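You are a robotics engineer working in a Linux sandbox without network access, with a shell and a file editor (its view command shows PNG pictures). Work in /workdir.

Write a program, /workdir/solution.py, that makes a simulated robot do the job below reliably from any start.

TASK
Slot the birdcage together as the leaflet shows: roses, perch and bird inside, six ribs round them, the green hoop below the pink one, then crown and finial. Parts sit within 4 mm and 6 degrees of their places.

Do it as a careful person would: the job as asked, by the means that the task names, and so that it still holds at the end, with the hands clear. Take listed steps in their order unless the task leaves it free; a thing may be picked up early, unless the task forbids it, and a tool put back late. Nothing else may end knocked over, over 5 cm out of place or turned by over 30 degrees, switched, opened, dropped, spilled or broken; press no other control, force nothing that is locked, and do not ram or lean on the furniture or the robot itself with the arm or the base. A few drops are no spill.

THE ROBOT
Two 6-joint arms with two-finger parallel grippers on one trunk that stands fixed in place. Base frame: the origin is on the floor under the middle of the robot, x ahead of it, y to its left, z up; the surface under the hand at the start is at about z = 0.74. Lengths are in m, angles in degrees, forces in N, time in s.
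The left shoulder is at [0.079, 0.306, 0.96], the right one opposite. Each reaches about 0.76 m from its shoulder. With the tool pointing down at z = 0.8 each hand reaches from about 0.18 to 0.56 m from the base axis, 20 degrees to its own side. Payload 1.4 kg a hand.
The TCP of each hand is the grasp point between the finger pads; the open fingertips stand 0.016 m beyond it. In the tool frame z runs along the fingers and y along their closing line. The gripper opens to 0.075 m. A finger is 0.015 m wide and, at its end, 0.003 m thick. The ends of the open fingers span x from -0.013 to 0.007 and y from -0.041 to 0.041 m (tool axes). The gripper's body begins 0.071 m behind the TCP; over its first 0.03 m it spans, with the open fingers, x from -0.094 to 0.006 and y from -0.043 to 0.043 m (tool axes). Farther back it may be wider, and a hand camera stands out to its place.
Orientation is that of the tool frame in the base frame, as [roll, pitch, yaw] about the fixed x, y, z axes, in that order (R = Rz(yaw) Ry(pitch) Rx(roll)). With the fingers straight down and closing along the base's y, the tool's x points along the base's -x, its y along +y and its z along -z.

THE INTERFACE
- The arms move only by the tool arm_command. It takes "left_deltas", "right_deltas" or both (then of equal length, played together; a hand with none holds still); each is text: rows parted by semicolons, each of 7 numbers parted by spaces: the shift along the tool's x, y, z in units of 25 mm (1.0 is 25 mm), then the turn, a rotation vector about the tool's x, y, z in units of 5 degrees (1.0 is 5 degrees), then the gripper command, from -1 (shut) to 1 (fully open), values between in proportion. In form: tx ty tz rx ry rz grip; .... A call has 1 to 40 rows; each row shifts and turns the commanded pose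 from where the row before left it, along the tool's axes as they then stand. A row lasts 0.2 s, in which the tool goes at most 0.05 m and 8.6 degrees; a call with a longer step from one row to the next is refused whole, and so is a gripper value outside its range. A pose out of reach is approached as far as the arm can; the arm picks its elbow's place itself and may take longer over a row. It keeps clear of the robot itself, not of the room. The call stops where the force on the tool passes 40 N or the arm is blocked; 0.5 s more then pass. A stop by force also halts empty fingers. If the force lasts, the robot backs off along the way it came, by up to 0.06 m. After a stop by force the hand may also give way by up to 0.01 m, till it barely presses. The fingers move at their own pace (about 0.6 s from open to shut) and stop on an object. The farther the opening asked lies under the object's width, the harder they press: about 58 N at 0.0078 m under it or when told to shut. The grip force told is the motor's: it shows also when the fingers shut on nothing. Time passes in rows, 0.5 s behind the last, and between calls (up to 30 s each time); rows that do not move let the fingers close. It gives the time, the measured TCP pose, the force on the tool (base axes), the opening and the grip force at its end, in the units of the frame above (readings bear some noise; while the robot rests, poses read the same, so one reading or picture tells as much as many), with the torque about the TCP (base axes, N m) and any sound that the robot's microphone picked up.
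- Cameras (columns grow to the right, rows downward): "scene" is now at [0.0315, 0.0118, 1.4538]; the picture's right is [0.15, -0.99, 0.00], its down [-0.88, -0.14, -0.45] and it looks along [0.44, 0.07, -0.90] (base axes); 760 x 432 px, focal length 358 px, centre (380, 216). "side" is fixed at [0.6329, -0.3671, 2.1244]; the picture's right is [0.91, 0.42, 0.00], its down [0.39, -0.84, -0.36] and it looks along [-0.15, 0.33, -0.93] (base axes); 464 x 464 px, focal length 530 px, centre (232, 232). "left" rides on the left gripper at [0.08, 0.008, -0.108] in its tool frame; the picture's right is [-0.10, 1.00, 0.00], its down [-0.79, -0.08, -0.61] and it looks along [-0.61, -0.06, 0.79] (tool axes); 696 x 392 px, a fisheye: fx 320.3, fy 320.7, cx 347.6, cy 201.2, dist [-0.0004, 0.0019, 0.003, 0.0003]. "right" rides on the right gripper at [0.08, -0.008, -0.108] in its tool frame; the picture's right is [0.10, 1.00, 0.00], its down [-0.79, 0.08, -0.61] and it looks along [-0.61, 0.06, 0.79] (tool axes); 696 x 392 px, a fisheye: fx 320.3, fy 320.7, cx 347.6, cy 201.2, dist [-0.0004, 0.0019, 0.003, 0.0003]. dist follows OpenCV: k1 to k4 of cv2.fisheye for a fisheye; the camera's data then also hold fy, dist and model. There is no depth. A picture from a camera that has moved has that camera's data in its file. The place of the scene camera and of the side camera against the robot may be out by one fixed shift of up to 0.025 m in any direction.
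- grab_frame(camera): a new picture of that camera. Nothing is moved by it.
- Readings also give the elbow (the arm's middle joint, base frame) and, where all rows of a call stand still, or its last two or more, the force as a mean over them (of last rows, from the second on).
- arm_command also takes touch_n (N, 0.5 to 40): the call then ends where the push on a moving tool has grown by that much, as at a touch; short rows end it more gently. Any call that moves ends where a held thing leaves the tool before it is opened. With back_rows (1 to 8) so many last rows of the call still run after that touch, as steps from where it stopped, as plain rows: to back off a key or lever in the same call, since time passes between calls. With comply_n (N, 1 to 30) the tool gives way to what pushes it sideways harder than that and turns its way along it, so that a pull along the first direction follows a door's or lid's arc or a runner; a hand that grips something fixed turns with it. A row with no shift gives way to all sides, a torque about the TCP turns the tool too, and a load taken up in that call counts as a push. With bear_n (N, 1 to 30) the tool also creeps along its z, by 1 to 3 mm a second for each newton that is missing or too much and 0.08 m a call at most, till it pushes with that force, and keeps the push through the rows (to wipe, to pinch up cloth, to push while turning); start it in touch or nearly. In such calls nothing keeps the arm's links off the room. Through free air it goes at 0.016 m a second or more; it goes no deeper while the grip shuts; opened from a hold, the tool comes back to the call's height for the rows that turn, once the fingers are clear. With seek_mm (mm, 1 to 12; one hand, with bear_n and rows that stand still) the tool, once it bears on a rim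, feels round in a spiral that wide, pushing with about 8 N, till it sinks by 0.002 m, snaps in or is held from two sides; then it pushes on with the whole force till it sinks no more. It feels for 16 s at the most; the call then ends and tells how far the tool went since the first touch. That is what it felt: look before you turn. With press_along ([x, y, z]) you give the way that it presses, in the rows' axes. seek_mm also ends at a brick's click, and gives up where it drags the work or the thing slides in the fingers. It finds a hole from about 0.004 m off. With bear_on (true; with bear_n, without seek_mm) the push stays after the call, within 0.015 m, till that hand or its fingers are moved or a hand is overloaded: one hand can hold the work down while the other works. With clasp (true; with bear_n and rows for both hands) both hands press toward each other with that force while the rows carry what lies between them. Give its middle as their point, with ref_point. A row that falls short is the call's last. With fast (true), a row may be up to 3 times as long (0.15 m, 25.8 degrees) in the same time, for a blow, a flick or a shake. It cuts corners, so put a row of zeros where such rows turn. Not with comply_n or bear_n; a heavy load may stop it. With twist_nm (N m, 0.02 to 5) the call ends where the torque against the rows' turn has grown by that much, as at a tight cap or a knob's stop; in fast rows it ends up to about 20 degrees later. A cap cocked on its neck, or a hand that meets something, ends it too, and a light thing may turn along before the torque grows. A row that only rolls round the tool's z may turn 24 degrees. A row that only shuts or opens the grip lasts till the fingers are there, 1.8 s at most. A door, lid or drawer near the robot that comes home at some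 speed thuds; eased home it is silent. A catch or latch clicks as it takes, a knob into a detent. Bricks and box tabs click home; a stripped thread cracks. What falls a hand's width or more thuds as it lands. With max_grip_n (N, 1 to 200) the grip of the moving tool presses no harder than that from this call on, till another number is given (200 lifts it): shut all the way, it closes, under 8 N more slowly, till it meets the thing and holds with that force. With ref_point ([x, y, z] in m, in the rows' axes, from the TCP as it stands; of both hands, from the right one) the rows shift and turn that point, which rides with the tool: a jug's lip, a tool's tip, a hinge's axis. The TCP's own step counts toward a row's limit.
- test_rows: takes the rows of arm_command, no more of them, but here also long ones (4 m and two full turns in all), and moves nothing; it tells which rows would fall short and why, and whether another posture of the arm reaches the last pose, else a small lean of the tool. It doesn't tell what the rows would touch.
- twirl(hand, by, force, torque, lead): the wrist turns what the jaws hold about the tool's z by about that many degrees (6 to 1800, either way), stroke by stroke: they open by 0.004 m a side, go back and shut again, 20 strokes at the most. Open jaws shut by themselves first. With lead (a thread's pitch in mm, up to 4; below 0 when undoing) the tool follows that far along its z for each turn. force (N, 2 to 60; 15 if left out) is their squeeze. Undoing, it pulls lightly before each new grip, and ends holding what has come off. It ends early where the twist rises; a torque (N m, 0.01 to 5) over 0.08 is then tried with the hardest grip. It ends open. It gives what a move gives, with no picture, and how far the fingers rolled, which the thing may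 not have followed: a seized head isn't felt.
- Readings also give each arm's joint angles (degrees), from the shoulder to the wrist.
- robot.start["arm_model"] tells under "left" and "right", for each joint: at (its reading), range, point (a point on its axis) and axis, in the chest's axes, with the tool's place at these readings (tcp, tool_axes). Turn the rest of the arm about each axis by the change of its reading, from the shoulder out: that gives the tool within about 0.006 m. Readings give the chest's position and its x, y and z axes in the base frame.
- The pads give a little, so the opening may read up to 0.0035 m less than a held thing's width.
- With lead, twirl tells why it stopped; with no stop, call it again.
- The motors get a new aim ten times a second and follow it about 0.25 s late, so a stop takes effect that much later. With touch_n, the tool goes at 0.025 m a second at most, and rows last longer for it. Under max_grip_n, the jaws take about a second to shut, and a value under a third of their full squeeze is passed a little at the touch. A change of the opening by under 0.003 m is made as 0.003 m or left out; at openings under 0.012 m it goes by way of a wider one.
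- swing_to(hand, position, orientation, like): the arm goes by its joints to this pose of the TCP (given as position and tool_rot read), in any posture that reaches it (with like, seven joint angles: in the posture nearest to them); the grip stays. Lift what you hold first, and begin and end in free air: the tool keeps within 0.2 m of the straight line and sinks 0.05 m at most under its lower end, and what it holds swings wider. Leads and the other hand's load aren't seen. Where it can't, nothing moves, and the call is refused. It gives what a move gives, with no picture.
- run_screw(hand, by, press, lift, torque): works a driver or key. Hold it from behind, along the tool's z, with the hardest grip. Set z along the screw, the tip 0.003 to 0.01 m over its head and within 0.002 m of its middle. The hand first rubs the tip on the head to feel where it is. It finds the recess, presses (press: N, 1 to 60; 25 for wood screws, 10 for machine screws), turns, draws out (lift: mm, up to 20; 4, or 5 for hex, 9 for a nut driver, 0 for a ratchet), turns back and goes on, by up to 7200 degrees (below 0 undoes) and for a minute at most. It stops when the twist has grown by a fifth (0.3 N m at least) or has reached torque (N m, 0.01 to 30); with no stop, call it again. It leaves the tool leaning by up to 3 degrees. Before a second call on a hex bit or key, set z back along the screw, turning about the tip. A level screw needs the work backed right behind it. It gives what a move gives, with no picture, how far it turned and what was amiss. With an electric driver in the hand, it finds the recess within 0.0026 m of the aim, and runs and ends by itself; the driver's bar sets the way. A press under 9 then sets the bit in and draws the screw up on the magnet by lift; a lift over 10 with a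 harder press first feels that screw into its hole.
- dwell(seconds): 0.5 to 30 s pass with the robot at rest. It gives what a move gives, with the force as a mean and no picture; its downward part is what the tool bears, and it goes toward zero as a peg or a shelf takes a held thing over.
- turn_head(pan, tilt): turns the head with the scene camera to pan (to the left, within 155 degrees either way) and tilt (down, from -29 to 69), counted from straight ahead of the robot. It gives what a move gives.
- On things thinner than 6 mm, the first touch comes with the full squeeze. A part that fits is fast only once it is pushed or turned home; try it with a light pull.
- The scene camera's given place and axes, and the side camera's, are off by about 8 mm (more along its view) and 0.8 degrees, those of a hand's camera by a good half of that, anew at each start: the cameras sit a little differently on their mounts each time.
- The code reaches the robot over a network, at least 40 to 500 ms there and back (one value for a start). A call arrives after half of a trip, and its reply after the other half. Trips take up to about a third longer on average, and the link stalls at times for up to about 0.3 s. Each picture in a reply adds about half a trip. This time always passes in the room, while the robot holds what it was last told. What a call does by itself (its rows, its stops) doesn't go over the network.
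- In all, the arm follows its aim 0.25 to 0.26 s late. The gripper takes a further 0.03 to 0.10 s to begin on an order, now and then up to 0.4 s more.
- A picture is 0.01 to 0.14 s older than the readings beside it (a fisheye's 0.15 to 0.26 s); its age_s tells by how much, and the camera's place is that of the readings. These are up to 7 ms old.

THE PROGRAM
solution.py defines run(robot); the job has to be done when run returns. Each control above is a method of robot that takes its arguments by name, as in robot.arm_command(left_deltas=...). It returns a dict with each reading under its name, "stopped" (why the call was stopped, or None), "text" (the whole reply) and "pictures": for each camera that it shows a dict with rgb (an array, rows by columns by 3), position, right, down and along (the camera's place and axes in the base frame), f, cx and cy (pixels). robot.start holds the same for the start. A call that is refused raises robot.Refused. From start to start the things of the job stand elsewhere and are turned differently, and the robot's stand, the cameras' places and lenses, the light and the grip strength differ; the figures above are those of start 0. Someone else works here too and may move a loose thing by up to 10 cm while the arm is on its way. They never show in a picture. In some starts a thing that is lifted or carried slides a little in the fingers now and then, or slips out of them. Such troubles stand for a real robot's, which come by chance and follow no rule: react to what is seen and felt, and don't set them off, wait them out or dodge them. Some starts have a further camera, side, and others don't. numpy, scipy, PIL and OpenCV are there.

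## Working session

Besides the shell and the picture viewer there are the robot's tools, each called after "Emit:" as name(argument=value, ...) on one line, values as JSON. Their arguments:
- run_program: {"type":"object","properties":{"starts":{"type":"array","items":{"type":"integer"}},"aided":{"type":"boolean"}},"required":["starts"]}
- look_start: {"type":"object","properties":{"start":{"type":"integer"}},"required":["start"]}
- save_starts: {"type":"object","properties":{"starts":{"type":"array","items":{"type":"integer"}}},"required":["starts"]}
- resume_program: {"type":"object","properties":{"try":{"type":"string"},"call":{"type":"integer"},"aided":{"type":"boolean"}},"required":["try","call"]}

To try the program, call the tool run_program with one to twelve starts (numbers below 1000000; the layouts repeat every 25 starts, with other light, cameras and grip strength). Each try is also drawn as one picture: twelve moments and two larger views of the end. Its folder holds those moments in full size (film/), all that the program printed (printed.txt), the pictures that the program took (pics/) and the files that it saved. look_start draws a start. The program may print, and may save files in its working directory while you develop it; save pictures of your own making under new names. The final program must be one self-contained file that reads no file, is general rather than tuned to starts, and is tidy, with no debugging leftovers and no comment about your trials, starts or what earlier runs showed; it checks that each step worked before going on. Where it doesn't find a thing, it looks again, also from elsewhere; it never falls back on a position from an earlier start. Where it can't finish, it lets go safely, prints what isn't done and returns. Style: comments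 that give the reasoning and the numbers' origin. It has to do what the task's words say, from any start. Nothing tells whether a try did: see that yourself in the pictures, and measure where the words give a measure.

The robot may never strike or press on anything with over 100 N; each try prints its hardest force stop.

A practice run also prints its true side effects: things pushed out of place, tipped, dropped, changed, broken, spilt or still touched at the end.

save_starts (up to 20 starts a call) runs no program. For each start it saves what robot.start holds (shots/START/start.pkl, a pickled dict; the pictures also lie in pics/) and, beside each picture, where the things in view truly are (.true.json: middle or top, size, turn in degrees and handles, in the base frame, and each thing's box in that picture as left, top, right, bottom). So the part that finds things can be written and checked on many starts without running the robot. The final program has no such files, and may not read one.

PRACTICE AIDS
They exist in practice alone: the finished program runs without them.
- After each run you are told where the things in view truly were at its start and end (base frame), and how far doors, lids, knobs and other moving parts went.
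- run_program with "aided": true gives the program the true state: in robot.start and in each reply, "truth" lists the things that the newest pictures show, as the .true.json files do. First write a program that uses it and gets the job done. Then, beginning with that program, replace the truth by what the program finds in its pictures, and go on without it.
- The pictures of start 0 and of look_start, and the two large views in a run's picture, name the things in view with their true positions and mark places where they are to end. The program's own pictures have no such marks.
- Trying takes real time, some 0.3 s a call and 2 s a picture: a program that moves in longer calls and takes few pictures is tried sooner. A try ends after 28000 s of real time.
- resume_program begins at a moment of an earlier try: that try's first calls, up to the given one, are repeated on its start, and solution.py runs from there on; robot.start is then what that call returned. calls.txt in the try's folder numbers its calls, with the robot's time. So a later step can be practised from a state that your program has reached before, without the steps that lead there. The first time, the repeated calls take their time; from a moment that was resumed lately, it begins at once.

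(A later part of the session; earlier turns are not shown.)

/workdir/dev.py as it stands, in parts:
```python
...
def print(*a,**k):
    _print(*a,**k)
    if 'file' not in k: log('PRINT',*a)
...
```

Emit:
run_program(starts=[99,108,129,103,80,81,86,92], aided=false)

```text
start 99: the program ran to its end; ended at 1006 s after 508 calls; force stops 0; side effects: none; picture: runs/028_start99/film.png
truly, at the start (base frame, m): small pink rose middle [0.346, 0.018, 0.762], turned 25.0 degrees; small pink rose middle [0.458, 0.078, 0.762], turned -115.0 degrees; small pink rose middle [0.33, -0.076, 0.762], turned -3.0 degrees; gilt perch middle [0.306, -0.213, 0.751], turned 54.0 degrees; blue wooden bird middle [0.312, -0.123, 0.751], turned -114.0 degrees; white cage rib middle [0.537, 0.295, 0.839], turned 180.0 degrees; white cage rib middle [0.537, 0.249, 0.839], turned 180.0 degrees; white cage rib middle [0.537, 0.203, 0.839], turned 180.0 degrees; white cage rib middle [0.537, 0.157, 0.839], turned 180.0 degrees; white cage rib middle [0.537, 0.111, 0.839], turned 180.0 degrees; white cage rib middle [0.537, 0.065, 0.839], turned 180.0 degrees; green hoop middle [0.545, -0.267, 0.757], turned -90.0 degrees; pink hoop middle [0.545, -0.446, 0.757], turned -90.0 degrees; gilt crown middle [0.384, -0.307, 0.756], turned -95.0 degrees; white finial middle [0.343, -0.369, 0.766], turned 162.0 degrees; teal craft board middle [0.5, -0.08, 0.753], turned -90.0 degrees
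truly, at the end (base frame, m): small pink rose middle [0.506, -0.079, 0.778], turned -49.0 degrees; small pink rose middle [0.55, -0.054, 0.778], turned -40.0 degrees; small pink rose middle [0.55, -0.105, 0.778], turned 29.0 degrees; gilt perch middle [0.535, -0.08, 0.79], turned 149.0 degrees; blue wooden bird middle [0.535, -0.08, 0.834], turned -70.0 degrees; white cage rib middle [0.571, -0.058, 0.844], turned 30.0 degrees; white cage rib middle [0.536, -0.038, 0.844], turned 90.0 degrees; white cage rib middle [0.499, -0.058, 0.844], turned 150.0 degrees; white cage rib middle [0.499, -0.101, 0.844], turned -150.0 degrees; white cage rib middle [0.535, -0.121, 0.844], turned -90.0 degrees; white cage rib middle [0.571, -0.1, 0.844], turned -30.0 degrees; green hoop middle [0.536, -0.079, 0.809], turned -91.0 degrees; pink hoop middle [0.535, -0.08, 0.862], turned -90.0 degrees; gilt crown middle [0.536, -0.08, 0.936], turned -108.0 degrees; white finial middle [0.536, -0.08, 0.959], turned -51.0 degrees
The birdcage is together.

start 108: the program ran to its end; ended at 950 s after 564 calls; force stops 0; side effects: none; picture: runs/028_start108/film.png
truly, at the start (base frame, m): small pink rose middle [0.402, 0.125, 0.762], turned 24.0 degrees; small pink rose middle [0.256, 0.18, 0.756], turned -161.0 degrees; small pink rose middle [0.339, 0.185, 0.762], turned 25.0 degrees; gilt perch middle [0.274, 0.094, 0.755], turned 2.0 degrees; blue wooden bird middle [0.273, -0.071, 0.758], turned 177.0 degrees; white cage rib middle [0.486, 0.295, 0.839], turned -180.0 degrees; white cage rib middle [0.486, 0.249, 0.839], turned -180.0 degrees; white cage rib middle [0.486, 0.203, 0.839], turned -180.0 degrees; white cage rib middle [0.486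, 0.157, 0.839], turned -180.0 degrees; white cage rib middle [0.486, 0.111, 0.839], turned -180.0 degrees; white cage rib middle [0.486, 0.065, 0.839], turned -180.0 degrees; green hoop middle [0.495, -0.267, 0.757], turned -90.0 degrees; pink hoop middle [0.495, -0.446, 0.757], turned -90.0 degrees; gilt crown middle [0.276, -0.292, 0.756], turned -34.0 degrees; white finial middle [0.272, 0.056, 0.766], turned -177.0 degrees; teal craft board middle [0.45, -0.08, 0.753], turned -90.0 degrees
truly, at the end (base frame, m): small pink rose middle [0.5, -0.055, 0.778], turned 53.0 degrees; small pink rose middle [0.456, -0.08, 0.778], turned 138.0 degrees; small pink rose middle [0.5, -0.105, 0.778], turned -4.0 degrees; gilt perch middle [0.485, -0.079, 0.79], turned 31.0 degrees; blue wooden bird middle [0.485, -0.079, 0.834], turned -70.0 degrees; white cage rib middle [0.485, -0.038, 0.844], turned 90.0 degrees; white cage rib middle [0.449, -0.059, 0.844], turned 150.0 degrees; white cage rib middle [0.449, -0.1, 0.844], turned -150.0 degrees; white cage rib middle [0.486, -0.121, 0.844], turned -90.0 degrees; white cage rib middle [0.521, -0.1, 0.844], turned -30.0 degrees; white cage rib middle [0.521, -0.058, 0.844], turned 30.0 degrees; green hoop middle [0.486, -0.079, 0.809], turned -90.0 degrees; pink hoop middle [0.486, -0.08, 0.862], turned -90.0 degrees; gilt crown middle [0.486, -0.08, 0.936], turned 73.0 degrees; white finial middle [0.486, -0.08, 0.959], turned 136.0 degrees; birdcage floor middle [0.485, -0.08, 0.758], turned -90.0 degrees
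The bird is out of its place again.
The birdcage is together.

start 129: the program ran to its end; ended at 770 s after 506 calls; force stops 0; side effects: none; picture: runs/028_start129/film.png
truly, at the start (base frame, m): small pink rose middle [0.311, 0.209, 0.756], turned -24.0 degrees; small pink rose middle [0.427, 0.138, 0.762], turned 95.0 degrees; small pink rose middle [0.306, -0.158, 0.756], turned 118.0 degrees; gilt perch middle [0.355, 0.206, 0.755], turned -32.0 degrees; blue wooden bird middle [0.37, -0.09, 0.771], turned -70.0 degrees; white cage rib middle [0.536, 0.345, 0.839], turned -180.0 degrees; white cage rib middle [0.536, 0.299, 0.839], turned -180.0 degrees; white cage rib middle [0.536, 0.253, 0.839], turned -180.0 degrees; white cage rib middle [0.536, 0.207, 0.839], turned -180.0 degrees; white cage rib middle [0.536, 0.161, 0.839], turned -180.0 degrees; white cage rib middle [0.536, 0.115, 0.839], turned -180.0 degrees; green hoop middle [0.545, -0.217, 0.757], turned -90.0 degrees; pink hoop middle [0.545, -0.396, 0.757], turned -90.0 degrees; gilt crown middle [0.325, 0.032, 0.756], turned 51.0 degrees; white finial middle [0.391, -0.338, 0.766], turned 177.0 degrees; teal craft board middle [0.5, -0.03, 0.753], turned -90.0 degrees
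truly, at the end (base frame, m): small pink rose middle [0.507, -0.03, 0.778], turned -144.0 degrees; small pink rose middle [0.55, -0.004, 0.778], turned 78.0 degrees; small pink rose middle [0.551, -0.055, 0.778], turned -168.0 degrees; gilt perch middle [0.536, -0.03, 0.79], turned 19.0 degrees; blue wooden bird middle [0.536, -0.03, 0.834], turned -69.0 degrees; white cage rib middle [0.5, -0.051, 0.844], turned -150.0 degrees; white cage rib middle [0.5, -0.009, 0.844], turned 150.0 degrees; white cage rib middle [0.535, 0.012, 0.844], turned 89.0 degrees; white cage rib middle [0.536, -0.071, 0.844], turned -90.0 degrees; white cage rib middle [0.571, -0.051, 0.844], turned -30.0 degrees; white cage rib middle [0.572, -0.01, 0.844], turned 30.0 degrees; green hoop middle [0.534, -0.03, 0.809], turned -89.0 degrees; pink hoop middle [0.535, -0.029, 0.862], turned -90.0 degrees; gilt crown middle [0.536, -0.031, 0.936], turned 52.0 degrees; white finial middle [0.536, -0.031, 0.959], turned 179.0 degrees
The birdcage is together.

start 103: the program ran to its end; ended at 910 s after 578 calls; force stops 0; side effects: none; picture: runs/028_start103/film.png
truly, at the start (base frame, m): small pink rose middle [0.311, 0.127, 0.756], turned 103.0 degrees; small pink rose middle [0.316, -0.12, 0.756], turned 129.0 degrees; small pink rose middle [0.337, 0.224, 0.762], turned -9.0 degrees; gilt perch middle [0.33, 0.016, 0.755], turned 29.0 degrees; blue wooden bird middle [0.415, 0.136, 0.757], turned -144.0 degrees; white cage rib middle [0.536, 0.295, 0.839], turned -180.0 degrees; white cage rib middle [0.536, 0.249, 0.839], turned -180.0 degrees; white cage rib middle [0.536, 0.203, 0.839], turned -180.0 degrees; white cage rib middle [0.536, 0.157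, 0.839], turned -180.0 degrees; white cage rib middle [0.536, 0.111, 0.839], turned -180.0 degrees; white cage rib middle [0.536, 0.065, 0.839], turned -180.0 degrees; green hoop middle [0.545, -0.267, 0.757], turned -90.0 degrees; pink hoop middle [0.545, -0.446, 0.757], turned -90.0 degrees; gilt crown middle [0.328, -0.328, 0.756], turned -51.0 degrees; white finial middle [0.31, -0.232, 0.76], turned -180.0 degrees; teal craft board middle [0.5, -0.08, 0.753], turned -90.0 degrees
truly, at the end (base frame, m): small pink rose middle [0.55, -0.104, 0.778], turned 59.0 degrees; small pink rose middle [0.506, -0.079, 0.778], turned -125.0 degrees; small pink rose middle [0.55, -0.054, 0.778], turned -24.0 degrees; gilt perch middle [0.535, -0.079, 0.79], turned 137.0 degrees; blue wooden bird middle [0.535, -0.079, 0.834], turned -70.0 degrees; white cage rib middle [0.571, -0.058, 0.844], turned 30.0 degrees; white cage rib middle [0.534, -0.038, 0.844], turned 90.0 degrees; white cage rib middle [0.5, -0.058, 0.844], turned 150.0 degrees; white cage rib middle [0.499, -0.099, 0.844], turned -150.0 degrees; white cage rib middle [0.535, -0.12, 0.844], turned -90.0 degrees; white cage rib middle [0.571, -0.099, 0.844], turned -30.0 degrees; green hoop middle [0.536, -0.08, 0.809], turned -90.0 degrees; pink hoop middle [0.536, -0.079, 0.862], turned -90.0 degrees; gilt crown middle [0.535, -0.079, 0.936], turned 53.0 degrees; white finial middle [0.535, -0.079, 0.959], turned 90.0 degrees
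The birdcage is together.

start 80: the program ran to its end; ended at 900 s after 549 calls; force stops 0; side effects: none; picture: runs/028_start80/film.png
truly, at the start (base frame, m): small pink rose middle [0.21, -0.071, 0.756], turned -51.0 degrees; small pink rose middle [0.283, 0.196, 0.762], turned 73.0 degrees; small pink rose middle [0.213, 0.14, 0.756], turned 47.0 degrees; gilt perch middle [0.265, 0.272, 0.755], turned 120.0 degrees; blue wooden bird middle [0.329, -0.205, 0.757], turned 56.0 degrees; white cage rib middle [0.437, 0.345, 0.839], turned 180.0 degrees; white cage rib middle [0.437, 0.299, 0.839], turned 180.0 degrees; white cage rib middle [0.437, 0.253, 0.839], turned 180.0 degrees; white cage rib middle [0.437, 0.207, 0.839], turned 180.0 degrees; white cage rib middle [0.437, 0.161, 0.839], turned 180.0 degrees; white cage rib middle [0.437, 0.115, 0.839], turned 180.0 degrees; green hoop middle [0.445, -0.217, 0.757], turned -90.0 degrees; pink hoop middle [0.445, -0.396, 0.757], turned -90.0 degrees; gilt crown middle [0.224, -0.195, 0.756], turned -150.0 degrees; white finial middle [0.259, -0.285, 0.766], turned 145.0 degrees; birdcage floor middle [0.435, -0.03, 0.758], turned -90.0 degrees
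truly, at the end (base frame, m): small pink rose middle [0.45, -0.056, 0.778], turned -157.0 degrees; small pink rose middle [0.45, -0.005, 0.778], turned 29.0 degrees; small pink rose middle [0.407, -0.03, 0.778], turned 16.0 degrees; gilt perch middle [0.436, -0.031, 0.79], turned 45.0 degrees; blue wooden bird middle [0.435, -0.031, 0.834], turned -70.0 degrees; white cage rib middle [0.4, -0.01, 0.844], turned 150.0 degrees; white cage rib middle [0.436, 0.011, 0.844], turned 90.0 degrees; white cage rib middle [0.399, -0.05, 0.845], turned -150.0 degrees; white cage rib middle [0.436, -0.072, 0.844], turned -90.0 degrees; white cage rib middle [0.472, -0.051, 0.844], turned -30.0 degrees; white cage rib middle [0.471, -0.009, 0.844], turned 30.0 degrees; green hoop middle [0.436, -0.03, 0.809], turned -90.0 degrees; pink hoop middle [0.434, -0.03, 0.862], turned -90.0 degrees; gilt crown middle [0.436, -0.031, 0.937], turned 0.0 degrees; white finial middle [0.436, -0.031, 0.959], turned 146.0 degrees
The birdcage is together.

start 81: the program ran to its end; ended at 947 s after 474 calls; force stops 0; side effects: none; picture: runs/028_start81/film.png
truly, at the start (base frame, m): small pink rose middle [0.203, 0.039, 0.756], turned 146.0 degrees; small pink rose middle [0.231, -0.023, 0.762], turned 1.0 degrees; small pink rose middle [0.355, 0.105, 0.762], turned 163.0 degrees; gilt perch middle [0.278, -0.349, 0.755], turned 101.0 degrees; blue wooden bird middle [0.211, -0.13, 0.752], turned 153.0 degrees; white cage rib middle [0.436, 0.345, 0.839], turned -180.0 degrees; white cage rib middle [0.436, 0.299, 0.839], turned -180.0 degrees; white cage rib middle [0.436, 0.253, 0.839], turned -180.0 degrees; white cage rib middle [0.436, 0.207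, 0.839], turned -180.0 degrees; white cage rib middle [0.436, 0.161, 0.839], turned -180.0 degrees; white cage rib middle [0.436, 0.115, 0.839], turned -180.0 degrees; green hoop middle [0.445, -0.217, 0.757], turned -90.0 degrees; pink hoop middle [0.445, -0.396, 0.757], turned -90.0 degrees; gilt crown middle [0.216, -0.273, 0.756], turned -57.0 degrees; white finial middle [0.243, -0.179, 0.766], turned -22.0 degrees; birdcage floor middle [0.435, -0.03, 0.758], turned -90.0 degrees
truly, at the end (base frame, m): small pink rose middle [0.407, -0.03, 0.778], turned -79.0 degrees; small pink rose middle [0.45, -0.055, 0.778], turned 121.0 degrees; small pink rose middle [0.45, -0.005, 0.778], turned -152.0 degrees; gilt perch middle [0.435, -0.03, 0.79], turned 137.0 degrees; blue wooden bird middle [0.435, -0.03, 0.834], turned -70.0 degrees; white cage rib middle [0.399, -0.05, 0.844], turned -150.0 degrees; white cage rib middle [0.435, 0.011, 0.844], turned 90.0 degrees; white cage rib middle [0.399, -0.01, 0.844], turned 149.0 degrees; white cage rib middle [0.435, -0.071, 0.844], turned -90.0 degrees; white cage rib middle [0.471, -0.051, 0.844], turned -30.0 degrees; white cage rib middle [0.471, -0.009, 0.844], turned 30.0 degrees; green hoop middle [0.436, -0.031, 0.809], turned -90.0 degrees; pink hoop middle [0.435, -0.03, 0.862], turned -90.0 degrees; gilt crown middle [0.436, -0.031, 0.936], turned 93.0 degrees; white finial middle [0.436, -0.03, 0.959], turned 65.0 degrees; birdcage floor middle [0.435, -0.03, 0.758], turned -90.0 degrees
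The birdcage is together.

start 86: the program ran to its end; ended at 1024 s after 578 calls; force stops 0; side effects: none; picture: runs/028_start86/film.png
truly, at the start (base frame, m): small pink rose middle [0.248, 0.233, 0.755], turned 65.0 degrees; small pink rose middle [0.205, 0.073, 0.749], turned 68.0 degrees; small pink rose middle [0.298, 0.287, 0.762], turned -122.0 degrees; gilt perch middle [0.273, 0.33, 0.755], turned -97.0 degrees; blue wooden bird middle [0.201, -0.045, 0.75], turned -68.0 degrees; white cage rib middle [0.436, 0.395, 0.839], turned -180.0 degrees; white cage rib middle [0.436, 0.349, 0.839], turned -180.0 degrees; white cage rib middle [0.436, 0.303, 0.839], turned -180.0 degrees; white cage rib middle [0.436, 0.257, 0.839], turned -180.0 degrees; white cage rib middle [0.436, 0.211, 0.839], turned -180.0 degrees; white cage rib middle [0.436, 0.165, 0.839], turned -180.0 degrees; green hoop middle [0.445, -0.167, 0.757], turned -90.0 degrees; pink hoop middle [0.445, -0.346, 0.757], turned -90.0 degrees; gilt crown middle [0.244, -0.178, 0.756], turned 28.0 degrees; white finial middle [0.265, -0.25, 0.766], turned 48.0 degrees; teal craft board middle [0.4, 0.02, 0.753], turned -90.0 degrees
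truly, at the end (base frame, m): small pink rose middle [0.452, -0.002, 0.778], turned -1.0 degrees; small pink rose middle [0.408, 0.023, 0.778], turned -59.0 degrees; small pink rose middle [0.452, 0.048, 0.778], turned -77.0 degrees; gilt perch middle [0.437, 0.023, 0.79], turned 142.0 degrees; blue wooden bird middle [0.438, 0.024, 0.834], turned -70.0 degrees; white cage rib middle [0.437, -0.018, 0.844], turned -90.0 degrees; white cage rib middle [0.402, 0.044, 0.844], turned 150.0 degrees; white cage rib middle [0.438, 0.064, 0.844], turned 90.0 degrees; white cage rib middle [0.402, 0.003, 0.844], turned -150.0 degrees; white cage rib middle [0.473, 0.002, 0.844], turned -30.0 degrees; white cage rib middle [0.473, 0.044, 0.844], turned 30.0 degrees; green hoop middle [0.438, 0.021, 0.809], turned -90.0 degrees; pink hoop middle [0.438, 0.024, 0.862], turned -91.0 degrees; gilt crown middle [0.439, 0.022, 0.936], turned 88.0 degrees; white finial middle [0.439, 0.022, 0.959], turned 108.0 degrees; teal craft board middle [0.4, 0.02, 0.753], turned -90.0 degrees
Trying again, as the right hand was stopped on its way: stopped in row 10 (right hand): the held thing left the tool; the commanded pose is now the measured one
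The birdcage is together.

start 92: the program ran to its end; ended at 860 s after 510 calls; force stops 0; side effects: none; picture: runs/028_start92/film.png
truly, at the start (base frame, m): small pink rose middle [0.28, 0.134, 0.762], turned -135.0 degrees; small pink rose middle [0.307, 0.214, 0.762], turned -35.0 degrees; small pink rose middle [0.272, -0.011, 0.762], turned 123.0 degrees; gilt perch middle [0.37, 0.117, 0.755], turned 87.0 degrees; blue wooden bird middle [0.429, 0.144, 0.757], turned 91.0 degrees; white cage rib middle [0.487, 0.345, 0.839], turned 180.0 degrees; white cage rib middle [0.487, 0.299, 0.839], turned 180.0 degrees; white cage rib middle [0.487, 0.253, 0.839], turned 180.0 degrees; white cage rib middle [0.487, 0.207, 0.839], turned 180.0 degrees; white cage rib middle [0.487, 0.161, 0.839], turned 180.0 degrees; white cage rib middle [0.487, 0.115, 0.839], turned 180.0 degrees; green hoop middle [0.495, -0.217, 0.757], turned -90.0 degrees; pink hoop middle [0.495, -0.396, 0.757], turned -90.0 degrees; gilt crown middle [0.301, -0.215, 0.756], turned 2.0 degrees; white finial middle [0.303, -0.296, 0.766], turned -85.0 degrees; teal craft board middle [0.45, -0.03, 0.753], turned -90.0 degrees
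truly, at the end (base frame, m): small pink rose middle [0.456, -0.03, 0.778], turned -165.0 degrees; small pink rose middle [0.5, -0.005, 0.778], turned -95.0 degrees; small pink rose middle [0.5, -0.055, 0.778], turned 48.0 degrees; gilt perch middle [0.485, -0.029, 0.79], turned 75.0 degrees; blue wooden bird middle [0.485, -0.029, 0.834], turned -70.0 degrees; white cage rib middle [0.486, 0.012, 0.844], turned 90.0 degrees; white cage rib middle [0.45, -0.009, 0.844], turned 150.0 degrees; white cage rib middle [0.449, -0.051, 0.844], turned -150.0 degrees; white cage rib middle [0.486, -0.071, 0.844], turned -90.0 degrees; white cage rib middle [0.521, -0.051, 0.844], turned -30.0 degrees; white cage rib middle [0.521, -0.009, 0.844], turned 31.0 degrees; green hoop middle [0.486, -0.03, 0.809], turned -90.0 degrees; pink hoop middle [0.486, -0.029, 0.862], turned -90.0 degrees; gilt crown middle [0.485, -0.03, 0.936], turned -56.0 degrees; white finial middle [0.485, -0.03, 0.959], turned -51.0 degrees
The birdcage is together.
```

```bash
cd /workdir; du -sh /workdir; cmp solution.py solution_v10_pure.py && echo same; for d in runs/028_*; do echo "== $d"; cat $d/printed.txt; tail -2 $d/calls.txt; done
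```

```text
2.6G	/workdir
same
== runs/028_start103
The birdcage is together.
577 906.8 s arm_command
578 910.0 s arm_command
== runs/028_start108
The bird is out of its place again.
The birdcage is together.
563 945.5 s arm_command
564 950.1 s arm_command
== runs/028_start129
The birdcage is together.
505 767.1 s arm_command
506 770.3 s arm_command
== runs/028_start80
The birdcage is together.
548 896.0 s arm_command
549 899.6 s arm_command
== runs/028_start81
The birdcage is together.
473 942.7 s arm_command
474 946.4 s arm_command
== runs/028_start86
Trying again, as the right hand was stopped on its way: stopped in row 10 (right hand): the held thing left the tool; the commanded pose is now the measured one
The birdcage is together.
577 1019.2 s arm_command
578 1023.9 s arm_command
== runs/028_start92
The birdcage is together.
509 856.2 s arm_command
510 859.8 s arm_command
== runs/028_start99
The birdcage is together.
507 1002.3 s arm_command
508 1005.6 s arm_command
```

View /workdir/runs/028_start86/film.png

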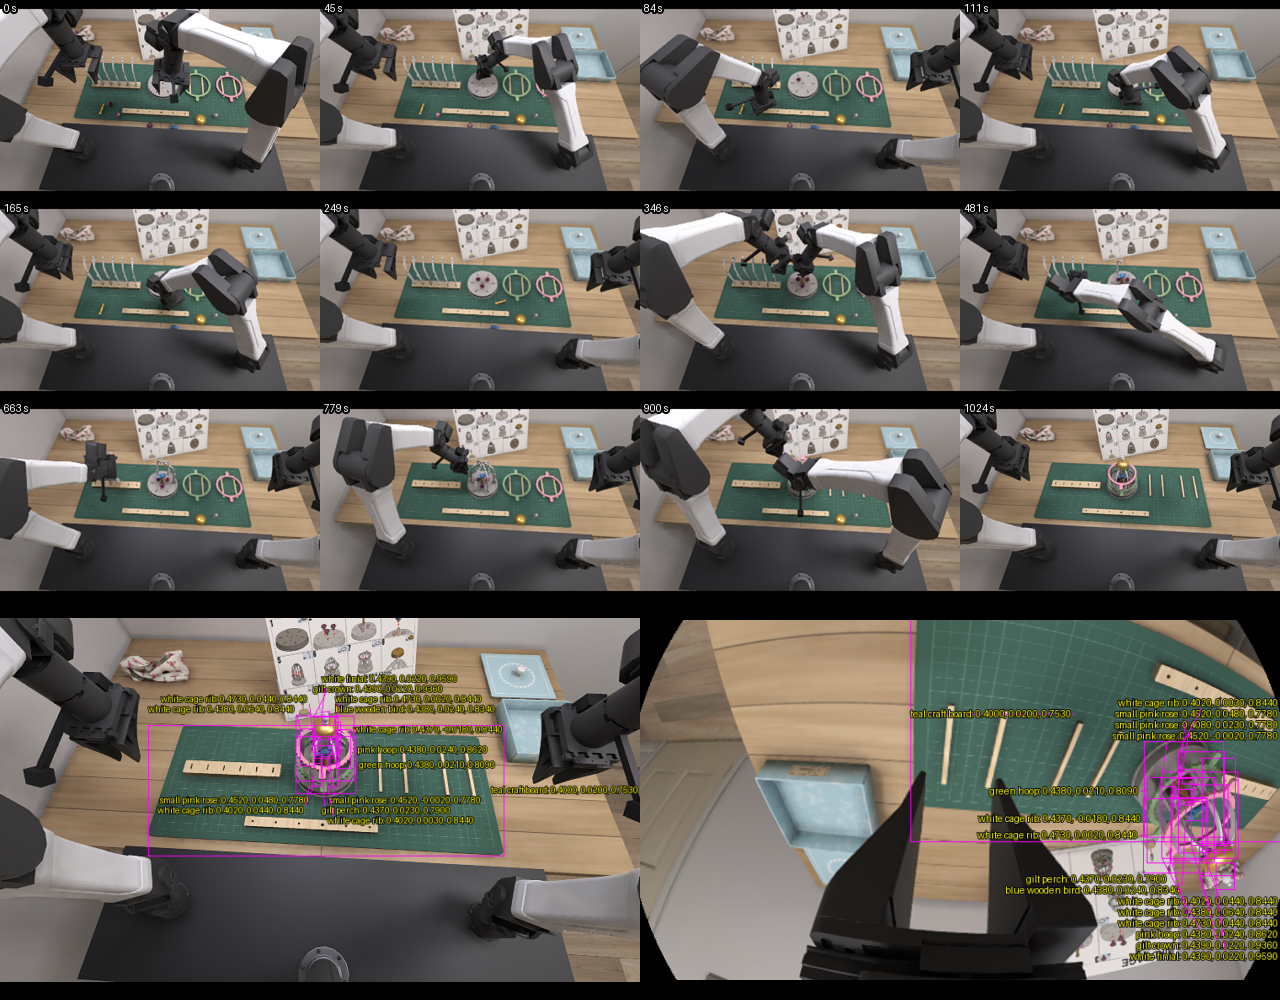

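View /workdir/runs/028_start108/film.png

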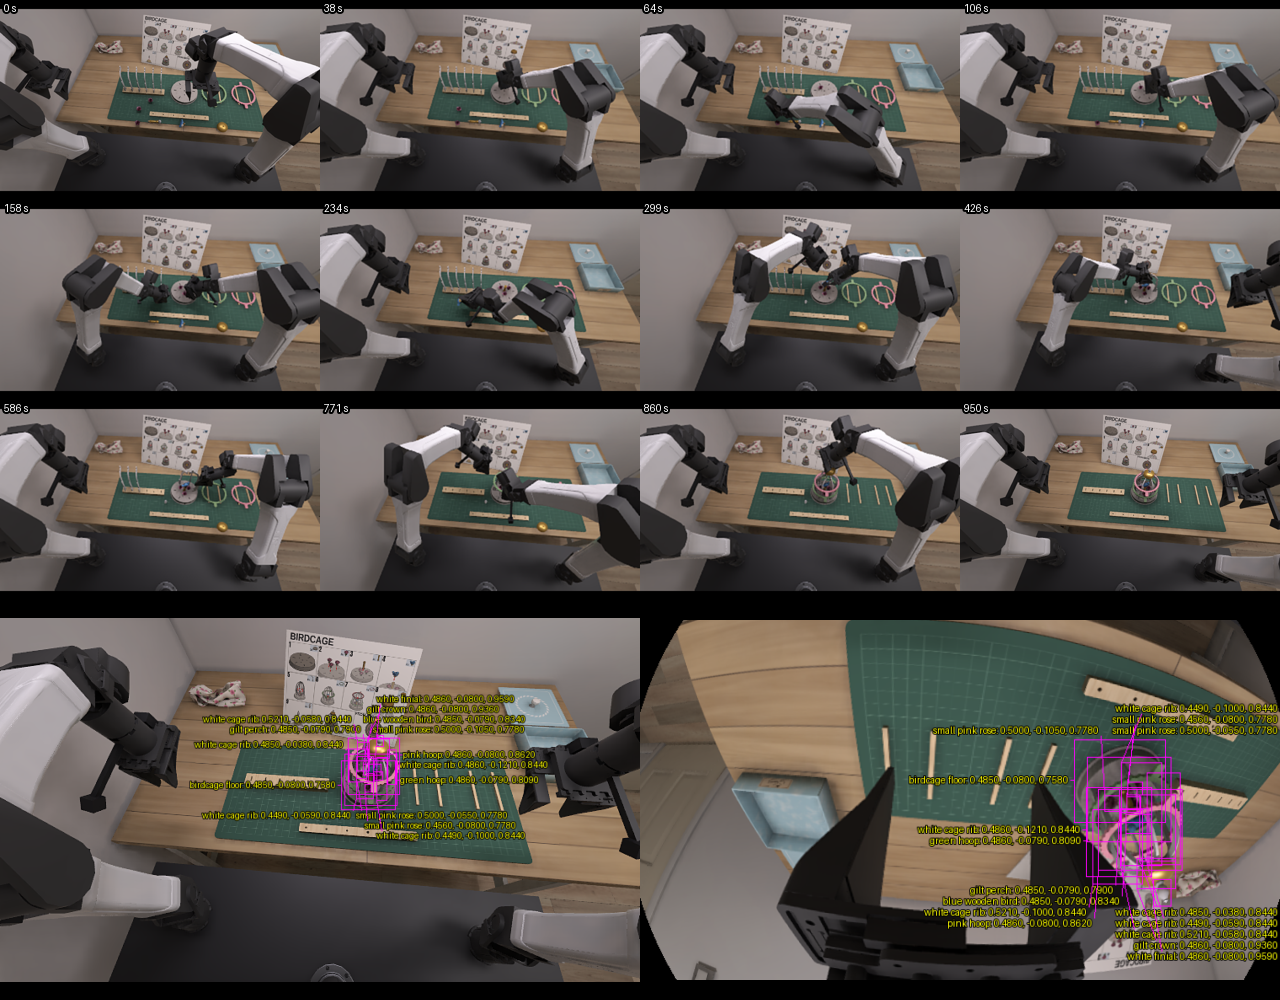

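```bash
cd /workdir; du -sh runs/* | sort -h | tail -24; du -sh shots dry v pics layouts; ls runs/028_start86 runs/028_start86/film; cat tools/pm.py; grep -c . runs/028_start86/calls.txt; ls runs/028_start86/pics | head -5; ls runs/028_start86/pics/*.png | wc -l
```

```text
32M	runs/010_start4
32M	runs/010_start54
43M	runs/021_start76
50M	runs/024_start78
74M	runs/024_start91
76M	runs/028_start99
78M	runs/028_start81
81M	runs/028_start80
84M	runs/024_start77
84M	runs/028_start92
86M	runs/024_start82
87M	runs/024_start72
88M	runs/024_start114
89M	runs/028_start86
93M	runs/024_start88
96M	runs/024_start85
96M	runs/028_start108
98M	runs/028_start129
101M	runs/028_start103
105M	runs/024_start74
111M	runs/024_start90
115M	runs/024_start104
137M	runs/024_start83
228M	runs/023_start93
123M	shots
4.0K	dry
6.3M	v
4.0K	pics
104K	layouts
runs/028_start86:
calls.txt
film
film.png
pics
printed.txt
solution.py

runs/028_start86/film:
00_0s.png
01_45s.png
02_84s.png
03_111s.png
04_165s.png
05_249s.png
06_346s.png
07_481s.png
08_663s.png
09_779s.png
10_900s.png
11_1024s.png
# montage of a pure run's pictures by order: pm.py START n n n-m ... [cCOLS] [l|r]
import sys,glob,cv2,json,numpy as np
d=sorted(glob.glob('/workdir/runs/*_start'+sys.argv[1]))[-1]; ns=[]
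for a in sys.argv[2:]:
    if a[0].isdigit(): ns+=range(int(a.split('-')[0]),int(a.split('-')[-1])+1)
only=[a for a in sys.argv[2:] if a in 'lr']
cols=int(([a[1:] for a in sys.argv[2:] if a[0]=='c'] or [4])[0]); W=min(1600//cols,696); ims=[]
grabs=[l.split() for l in open(d+'/calls.txt') if 'grab' in l]
files=sorted((f for f in glob.glob(d+'/pics/*.png') if '/000_' not in f),key=lambda f:int(f.split('/')[-1].split('_')[0]))
for n in ns:
    if n>len(files): break
    f=files[n-1]; cam=f.split("_")[-1][0]
    if only and cam not in only: continue
    im=cv2.imread(f); im=np.uint8(255*(im/255.)**.8)
    if 'scene' not in f: im=im[::-1,::-1]
    im=cv2.resize(np.ascontiguousarray(im),(W,W*392//696),interpolation=cv2.INTER_AREA); g=grabs[n-1]
    cv2.putText(im,f'{n} {cam} #{g[0]} {g[1]}s',(4,14),0,.5,(0,255,255),2); ims.append(im)
while len(ims)%cols: ims.append(0*ims[0])
cv2.imwrite('/workdir/v/a.png',np.vstack([np.hstack(ims[i:i+cols]) for i in range(0,len(ims),cols)]))
578
000_left.json
000_left.png
000_right.json
000_right.png
000_scene.json
230
```

```bash
cd /workdir; cat > tools/t107.py <<'E'
import numpy as np
# end truth of run 028 (mm): roses, perch, bird, ribs(x,y,z,yaw), green, pink, crown, finial
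D={
99:dict(f=(535,-80),roses=[(506,-79,778),(550,-54,778),(550,-105,778)],axis=[(535,-80,790),(535,-80,834),(536,-79,809),(535,-80,862),(536,-80,936),(536,-80,959)],ribs=[(571,-58,844,30),(536,-38,844,90),(499,-58,844,150),(499,-101,844,-150),(535,-121,844,-90),(571,-100,844,-30)],yaw=(-70,-91,-90)),
108:dict(f=(485,-80),roses=[(500,-55,778),(456,-80,778),(500,-105,778)],axis=[(485,-79,790),(485,-79,834),(486,-79,809),(486,-80,862),(486,-80,936),(486,-80,959)],ribs=[(485,-38,844,90),(449,-59,844,150),(449,-100,844,-150),(486,-121,844,-90),(521,-100,844,-30),(521,-58,844,30)],yaw=(-70,-90,-90)),
129:dict(f=(535,-30),roses=[(507,-30,778),(550,-4,778),(551,-55,778)],axis=[(536,-30,790),(536,-30,834),(534,-30,809),(535,-29,862),(536,-31,936),(536,-31,959)],ribs=[(500,-51,844,-150),(500,-9,844,150),(535,12,844,89),(536,-71,844,-90),(571,-51,844,-30),(572,-10,844,30)],yaw=(-69,-89,-90)),
103:dict(f=(535,-80),roses=[(550,-104,778),(506,-79,778),(550,-54,778)],axis=[(535,-79,790),(535,-79,834),(536,-80,809),(536,-79,862),(535,-79,936),(535,-79,959)],ribs=[(571,-58,844,30),(534,-38,844,90),(500,-58,844,150),(499,-99,844,-150),(535,-120,844,-90),(571,-99,844,-30)],yaw=(-70,-90,-90)),
80:dict(f=(435,-30),roses=[(450,-56,778),(450,-5,778),(407,-30,778)],axis=[(436,-31,790),(435,-31,834),(436,-30,809),(434,-30,862),(436,-31,937),(436,-31,959)],ribs=[(400,-10,844,150),(436,11,844,90),(399,-50,845,-150),(436,-72,844,-90),(472,-51,844,-30),(471,-9,844,30)],yaw=(-70,-90,-90)),
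81:dict(f=(435,-30),roses=[(407,-30,778),(450,-55,778),(450,-5,778)],axis=[(435,-30,790),(435,-30,834),(436,-31,809),(435,-30,862),(436,-31,936),(436,-30,959)],ribs=[(399,-50,844,-150),(435,11,844,90),(399,-10,844,149),(435,-71,844,-90),(471,-51,844,-30),(471,-9,844,30)],yaw=(-70,-90,-90)),
86:dict(f=(435,20),roses=[(452,-2,778),(408,23,778),(452,48,778)],axis=[(437,23,790),(438,24,834),(438,21,809),(438,24,862),(439,22,936),(439,22,959)],ribs=[(437,-18,844,-90),(402,44,844,150),(438,64,844,90),(402,3,844,-150),(473,2,844,-30),(473,44,844,30)],yaw=(-70,-90,-91)),
92:dict(f=(485,-30),roses=[(456,-30,778),(500,-5,778),(500,-55,778)],axis=[(485,-29,790),(485,-29,834),(486,-30,809),(486,-29,862),(485,-30,936),(485,-30,959)],ribs=[(486,12,844,90),(450,-9,844,150),(449,-51,844,-150),(486,-71,844,-90),(521,-51,844,-30),(521,-9,844,31)],yaw=(-70,-90,-90)),
}
def errs(d,c):
    e=[]
    u=lambda a,r:np.r_[c[0]+r*np.cos(np.radians(a)),c[1]+r*np.sin(np.radians(a))]
    for p in d['roses']: e.append(min(np.linalg.norm(np.array(p)-np.r_[u(a,29),778]) for a in (180,60,-60)))
    for p,z in zip(d['axis'],(790,834,809,862,936,959)): e.append(np.linalg.norm(np.array(p)-[*c,z]))
    for p in d['ribs']: e.append(min(np.linalg.norm(np.array(p[:3])-np.r_[u(a,41.7),844]) for a in range(30,390,60)))
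    return max(e)
if __name__=='__main__':
  for s,d in D.items():
    c=np.mean([p[:2] for p in d['roses']],0)
    a=max([abs((p[3]-30+30)%60-30) for p in d['ribs']]+[abs(d['yaw'][0]+70),abs(d['yaw'][1]+90),abs(d['yaw'][2]+90)])
    print(s,'floor moved %.1f'%np.linalg.norm(c-d['f']),'worst vs floor %.1f mm'%errs(d,c),'worst vs first spot %.1f mm'%errs(d,d['f']),'worst turn',a)
E
python tools/t107.py
```

```text
99 floor moved 0.7 worst vs floor 0.9 mm worst vs first spot 1.4 mm worst turn 1
108 floor moved 0.3 worst vs floor 1.2 mm worst vs first spot 1.4 mm worst turn 0
129 floor moved 1.1 worst vs floor 2.0 mm worst vs first spot 1.5 mm worst turn 1
103 floor moved 1.1 worst vs floor 1.5 mm worst vs first spot 1.9 mm worst turn 0
80 floor moved 0.7 worst vs floor 1.7 mm worst vs first spot 1.7 mm worst turn 0
81 floor moved 0.7 worst vs floor 1.1 mm worst vs first spot 1.4 mm worst turn 1
86 floor moved 3.8 worst vs floor 2.1 mm worst vs first spot 5.0 mm worst turn 1
92 floor moved 0.3 worst vs floor 1.2 mm worst vs first spot 1.4 mm worst turn 1
```

```bash
cd /workdir; for s in 91 77 72 114 88 85 90 104 83 74; do rm -rf runs/024_start$s/pics; done; rm -rf runs/023_start93/pics runs/023_start93/*.pkl; du -sh /workdir; python tools/pm.py 86 $(seq 4 6 226) c8
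```

```text
1.4G	/workdir
```

View /workdir/v/a.png

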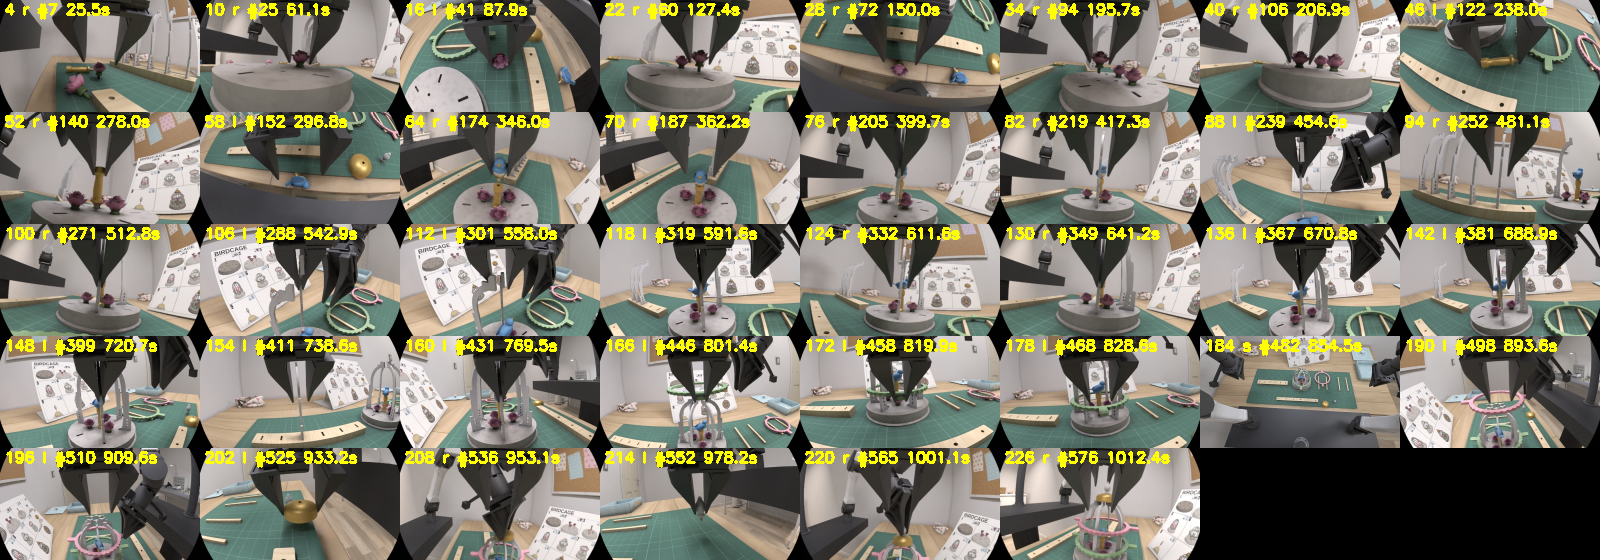

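```bash
cd /workdir; python tools/pm.py 86 178-189 c4; cp v/a.png v/b.png; python tools/pm.py 108 $(seq 50 3 167) c8; grep -n "out of its place again" -B32 -A12 src/l_job.py
```

```text
582-            # Its ring fits however it is turned; only with the tabs in the right place do these find their edges too.
583-            turned = [fit_solid(part.solid, fit.T @ pose(turn(Z * yaw)), spread_of(0.5, [0.5, 0.5, 5]), views, known, rounds=3, tries=100)
584-                      for yaw in range(12, 180, 12)]
585-            best = max(turned, key=lambda f: f.support * f.count)
586-            if best.support * best.count > 1.05 * fit.support * fit.count:
587-                return best
588-        return fit
589-
590-    def verify(self, part, number, views):
591-        fit = self.refit(part, views, 2, 2)
592-        if fit.support < 0.3:
593-            part.T = None
594-            raise Trouble("the %s is not to be seen in its place" % part.kind)
595-        part.T = fit.T
596-        if not self.seated(number, part.T):
597-            raise Trouble("the %s sits %.0f mm and %.0f degrees off its place"
598-                          % (part.kind, *difference(part.kind, self.target(number), part.T)))
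599-        part.place = number
600-        self.audit_due |= number in (4, len(PLACES) - 1)      # before the ribs shut the inside in, and at the end
601-
602-    def audit(self):
603-        """Looks over all that is in. What has been knocked out counts as loose again, unless it can't be got at."""
604-        placed, self.audit_due = self.placed(), False
605-        if placed:
606-            views = self.close_views(placed)
607-            self.follow_cage(views)
608-            for part in placed:
609-                fit = self.refit(part, views, 1.5, [2, 2, 8 if part.kind == "bird" else 2])
610-                if fit.count > 60:
611-                    part.amiss = fit.support < 0.3 or not self.seated(part.place, fit.T)
612-                    part.T = fit.T if fit.support > PRESENT else part.T
613-                    if part.amiss and not self.filling(SHUT_IN_BY.get(part.kind)):
614:                        print("The %s is out of its place again." % part.kind)
615-                        part.T, part.place, part.amiss = part.T if fit.support > 0.3 else None, None, False
616-
617-    # -- Deciding what to do next --------------------------------------------------------------
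618-
619-    def grudge(self, stance):
620-        return 2 * sum(near_any(np.array(self.failed).reshape(-1, 4, 4), stance.tool, 20, 20))
621-
622-    def picks(self, part):
623-        """The stances for picking a part up. Those that failed before, and those blinded by the beam, come later."""
624-        room, middle, beam = self.room(part), carry(part.T, part.solid.middle), [(BEAM, inverse(self.rig.board))]
625-
626-        def cost(stance):
```

View /workdir/v/b.png

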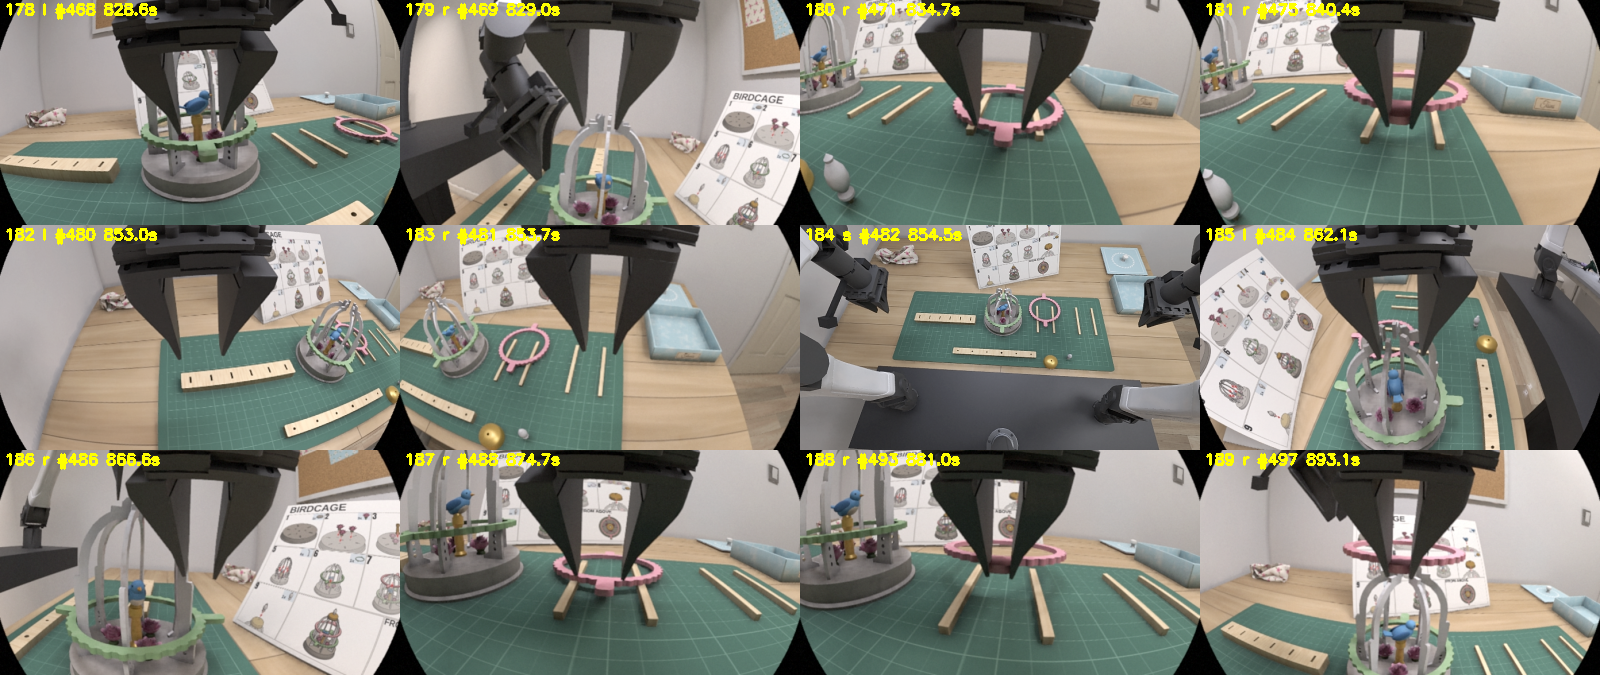

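View /workdir/v/a.png

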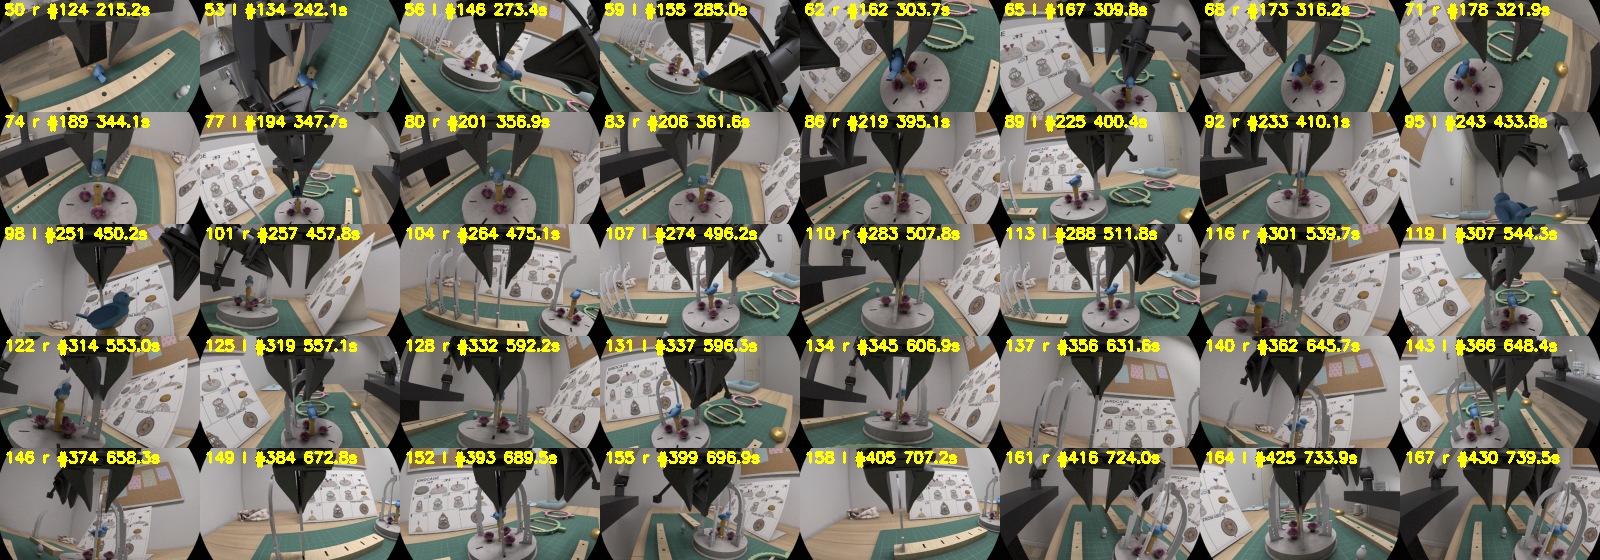

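```bash
cd /workdir; sed -n 1,60p solution.py; echo ...; grep -n -i -E "\b(start [0-9]|trial|earlier run|run 0|debug|todo|xxx|truth|pickle|open\(|np\.load|np\.save|imwrite|imread|/workdir|practice|layout)" solution.py; echo; grep -n "print(" solution.py; python -m pyflakes solution.py 2>&1 | head; awk 'length>140' solution.py | wc -l
```

```text
"""Slots the birdcage together: roses, perch, bird, six ribs, green hoop, pink hoop, crown, finial.

The motors tell where a hand is only to some mm and degrees, and the pegs have about 1 mm of play. So all work is done
in the frame of the craft board: each picture is located against the mat's grid, which also teaches the arm's error, and
each part is found, in the hand too, by fitting its shape's outline to the picture. One hand lowers a part while the
other watches from the side. Every step is checked by sight, and after any trouble the job goes on from what is then
seen. The file runs from the tools (poses, pictures, shapes, clearance) by way of planning to the job and run()."""

import collections
import contextlib
import copy
import functools
import itertools
import re

import cv2
import numpy as np
from scipy.linalg import block_diag
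from scipy.ndimage import minimum_filter1d
from scipy.spatial import ConvexHull, cKDTree
from scipy.spatial.distance import cdist
from scipy.spatial.transform import Rotation

# ----------------------------------------------------------------------------------------------
# Poses. Lengths are in mm and angles in degrees throughout; a pose is a 4 x 4 matrix.
# ----------------------------------------------------------------------------------------------

X, Y, Z = np.eye(3)


def unit(v):
    v = np.asarray(v, float)
    return v / (np.linalg.norm(v, axis=-1, keepdims=True) + 1e-12)


def turn(vector):
    """Rotation matrix of a rotation vector in degrees."""
    return cv2.Rodrigues(np.radians(np.asarray(vector, float)))[0]


def turn_of(R):
    return np.degrees(Rotation.from_matrix(R).as_rotvec())


def pose(R=None, p=(0, 0, 0)):
    T = np.eye(4)
    if R is not None:
        T[:3, :3] = R
    T[:3, 3] = p
    return T


def inverse(T):
    return pose(T[:3, :3].T, -T[:3, :3].T @ T[:3, 3])


def carry(T, points):
    return np.asarray(points, float) @ T[:3, :3].T + T[:3, 3]


...
1611:    trials = [(*cutout.score(T), 0.5 if level else 3.0) for T in poses]
1612:    trials += [(*cutout.score(T, False), 0.3) for T in in_holes(kind, view, pixel)]
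1613:    trials = [t for t in sorted(trials, key=lambda t: -t[0])[:24] if t[0] > 0.3]
1614:    if not trials and not hunches:
1616:    middle = carry(hunches[0] if hunches else trials[0][1], solid.middle)
1623:    for _, T, give in sorted(trials, key=lambda t: -joint(*t[:2])):

2506:                        print("The %s is out of its place again." % part.kind)
2703:                print("Trying again, as", trouble)
2729:    print("Not in place: " + ", ".join(missing) if missing else "The birdcage is together.")
python3.13: No module named pyflakes
0
```

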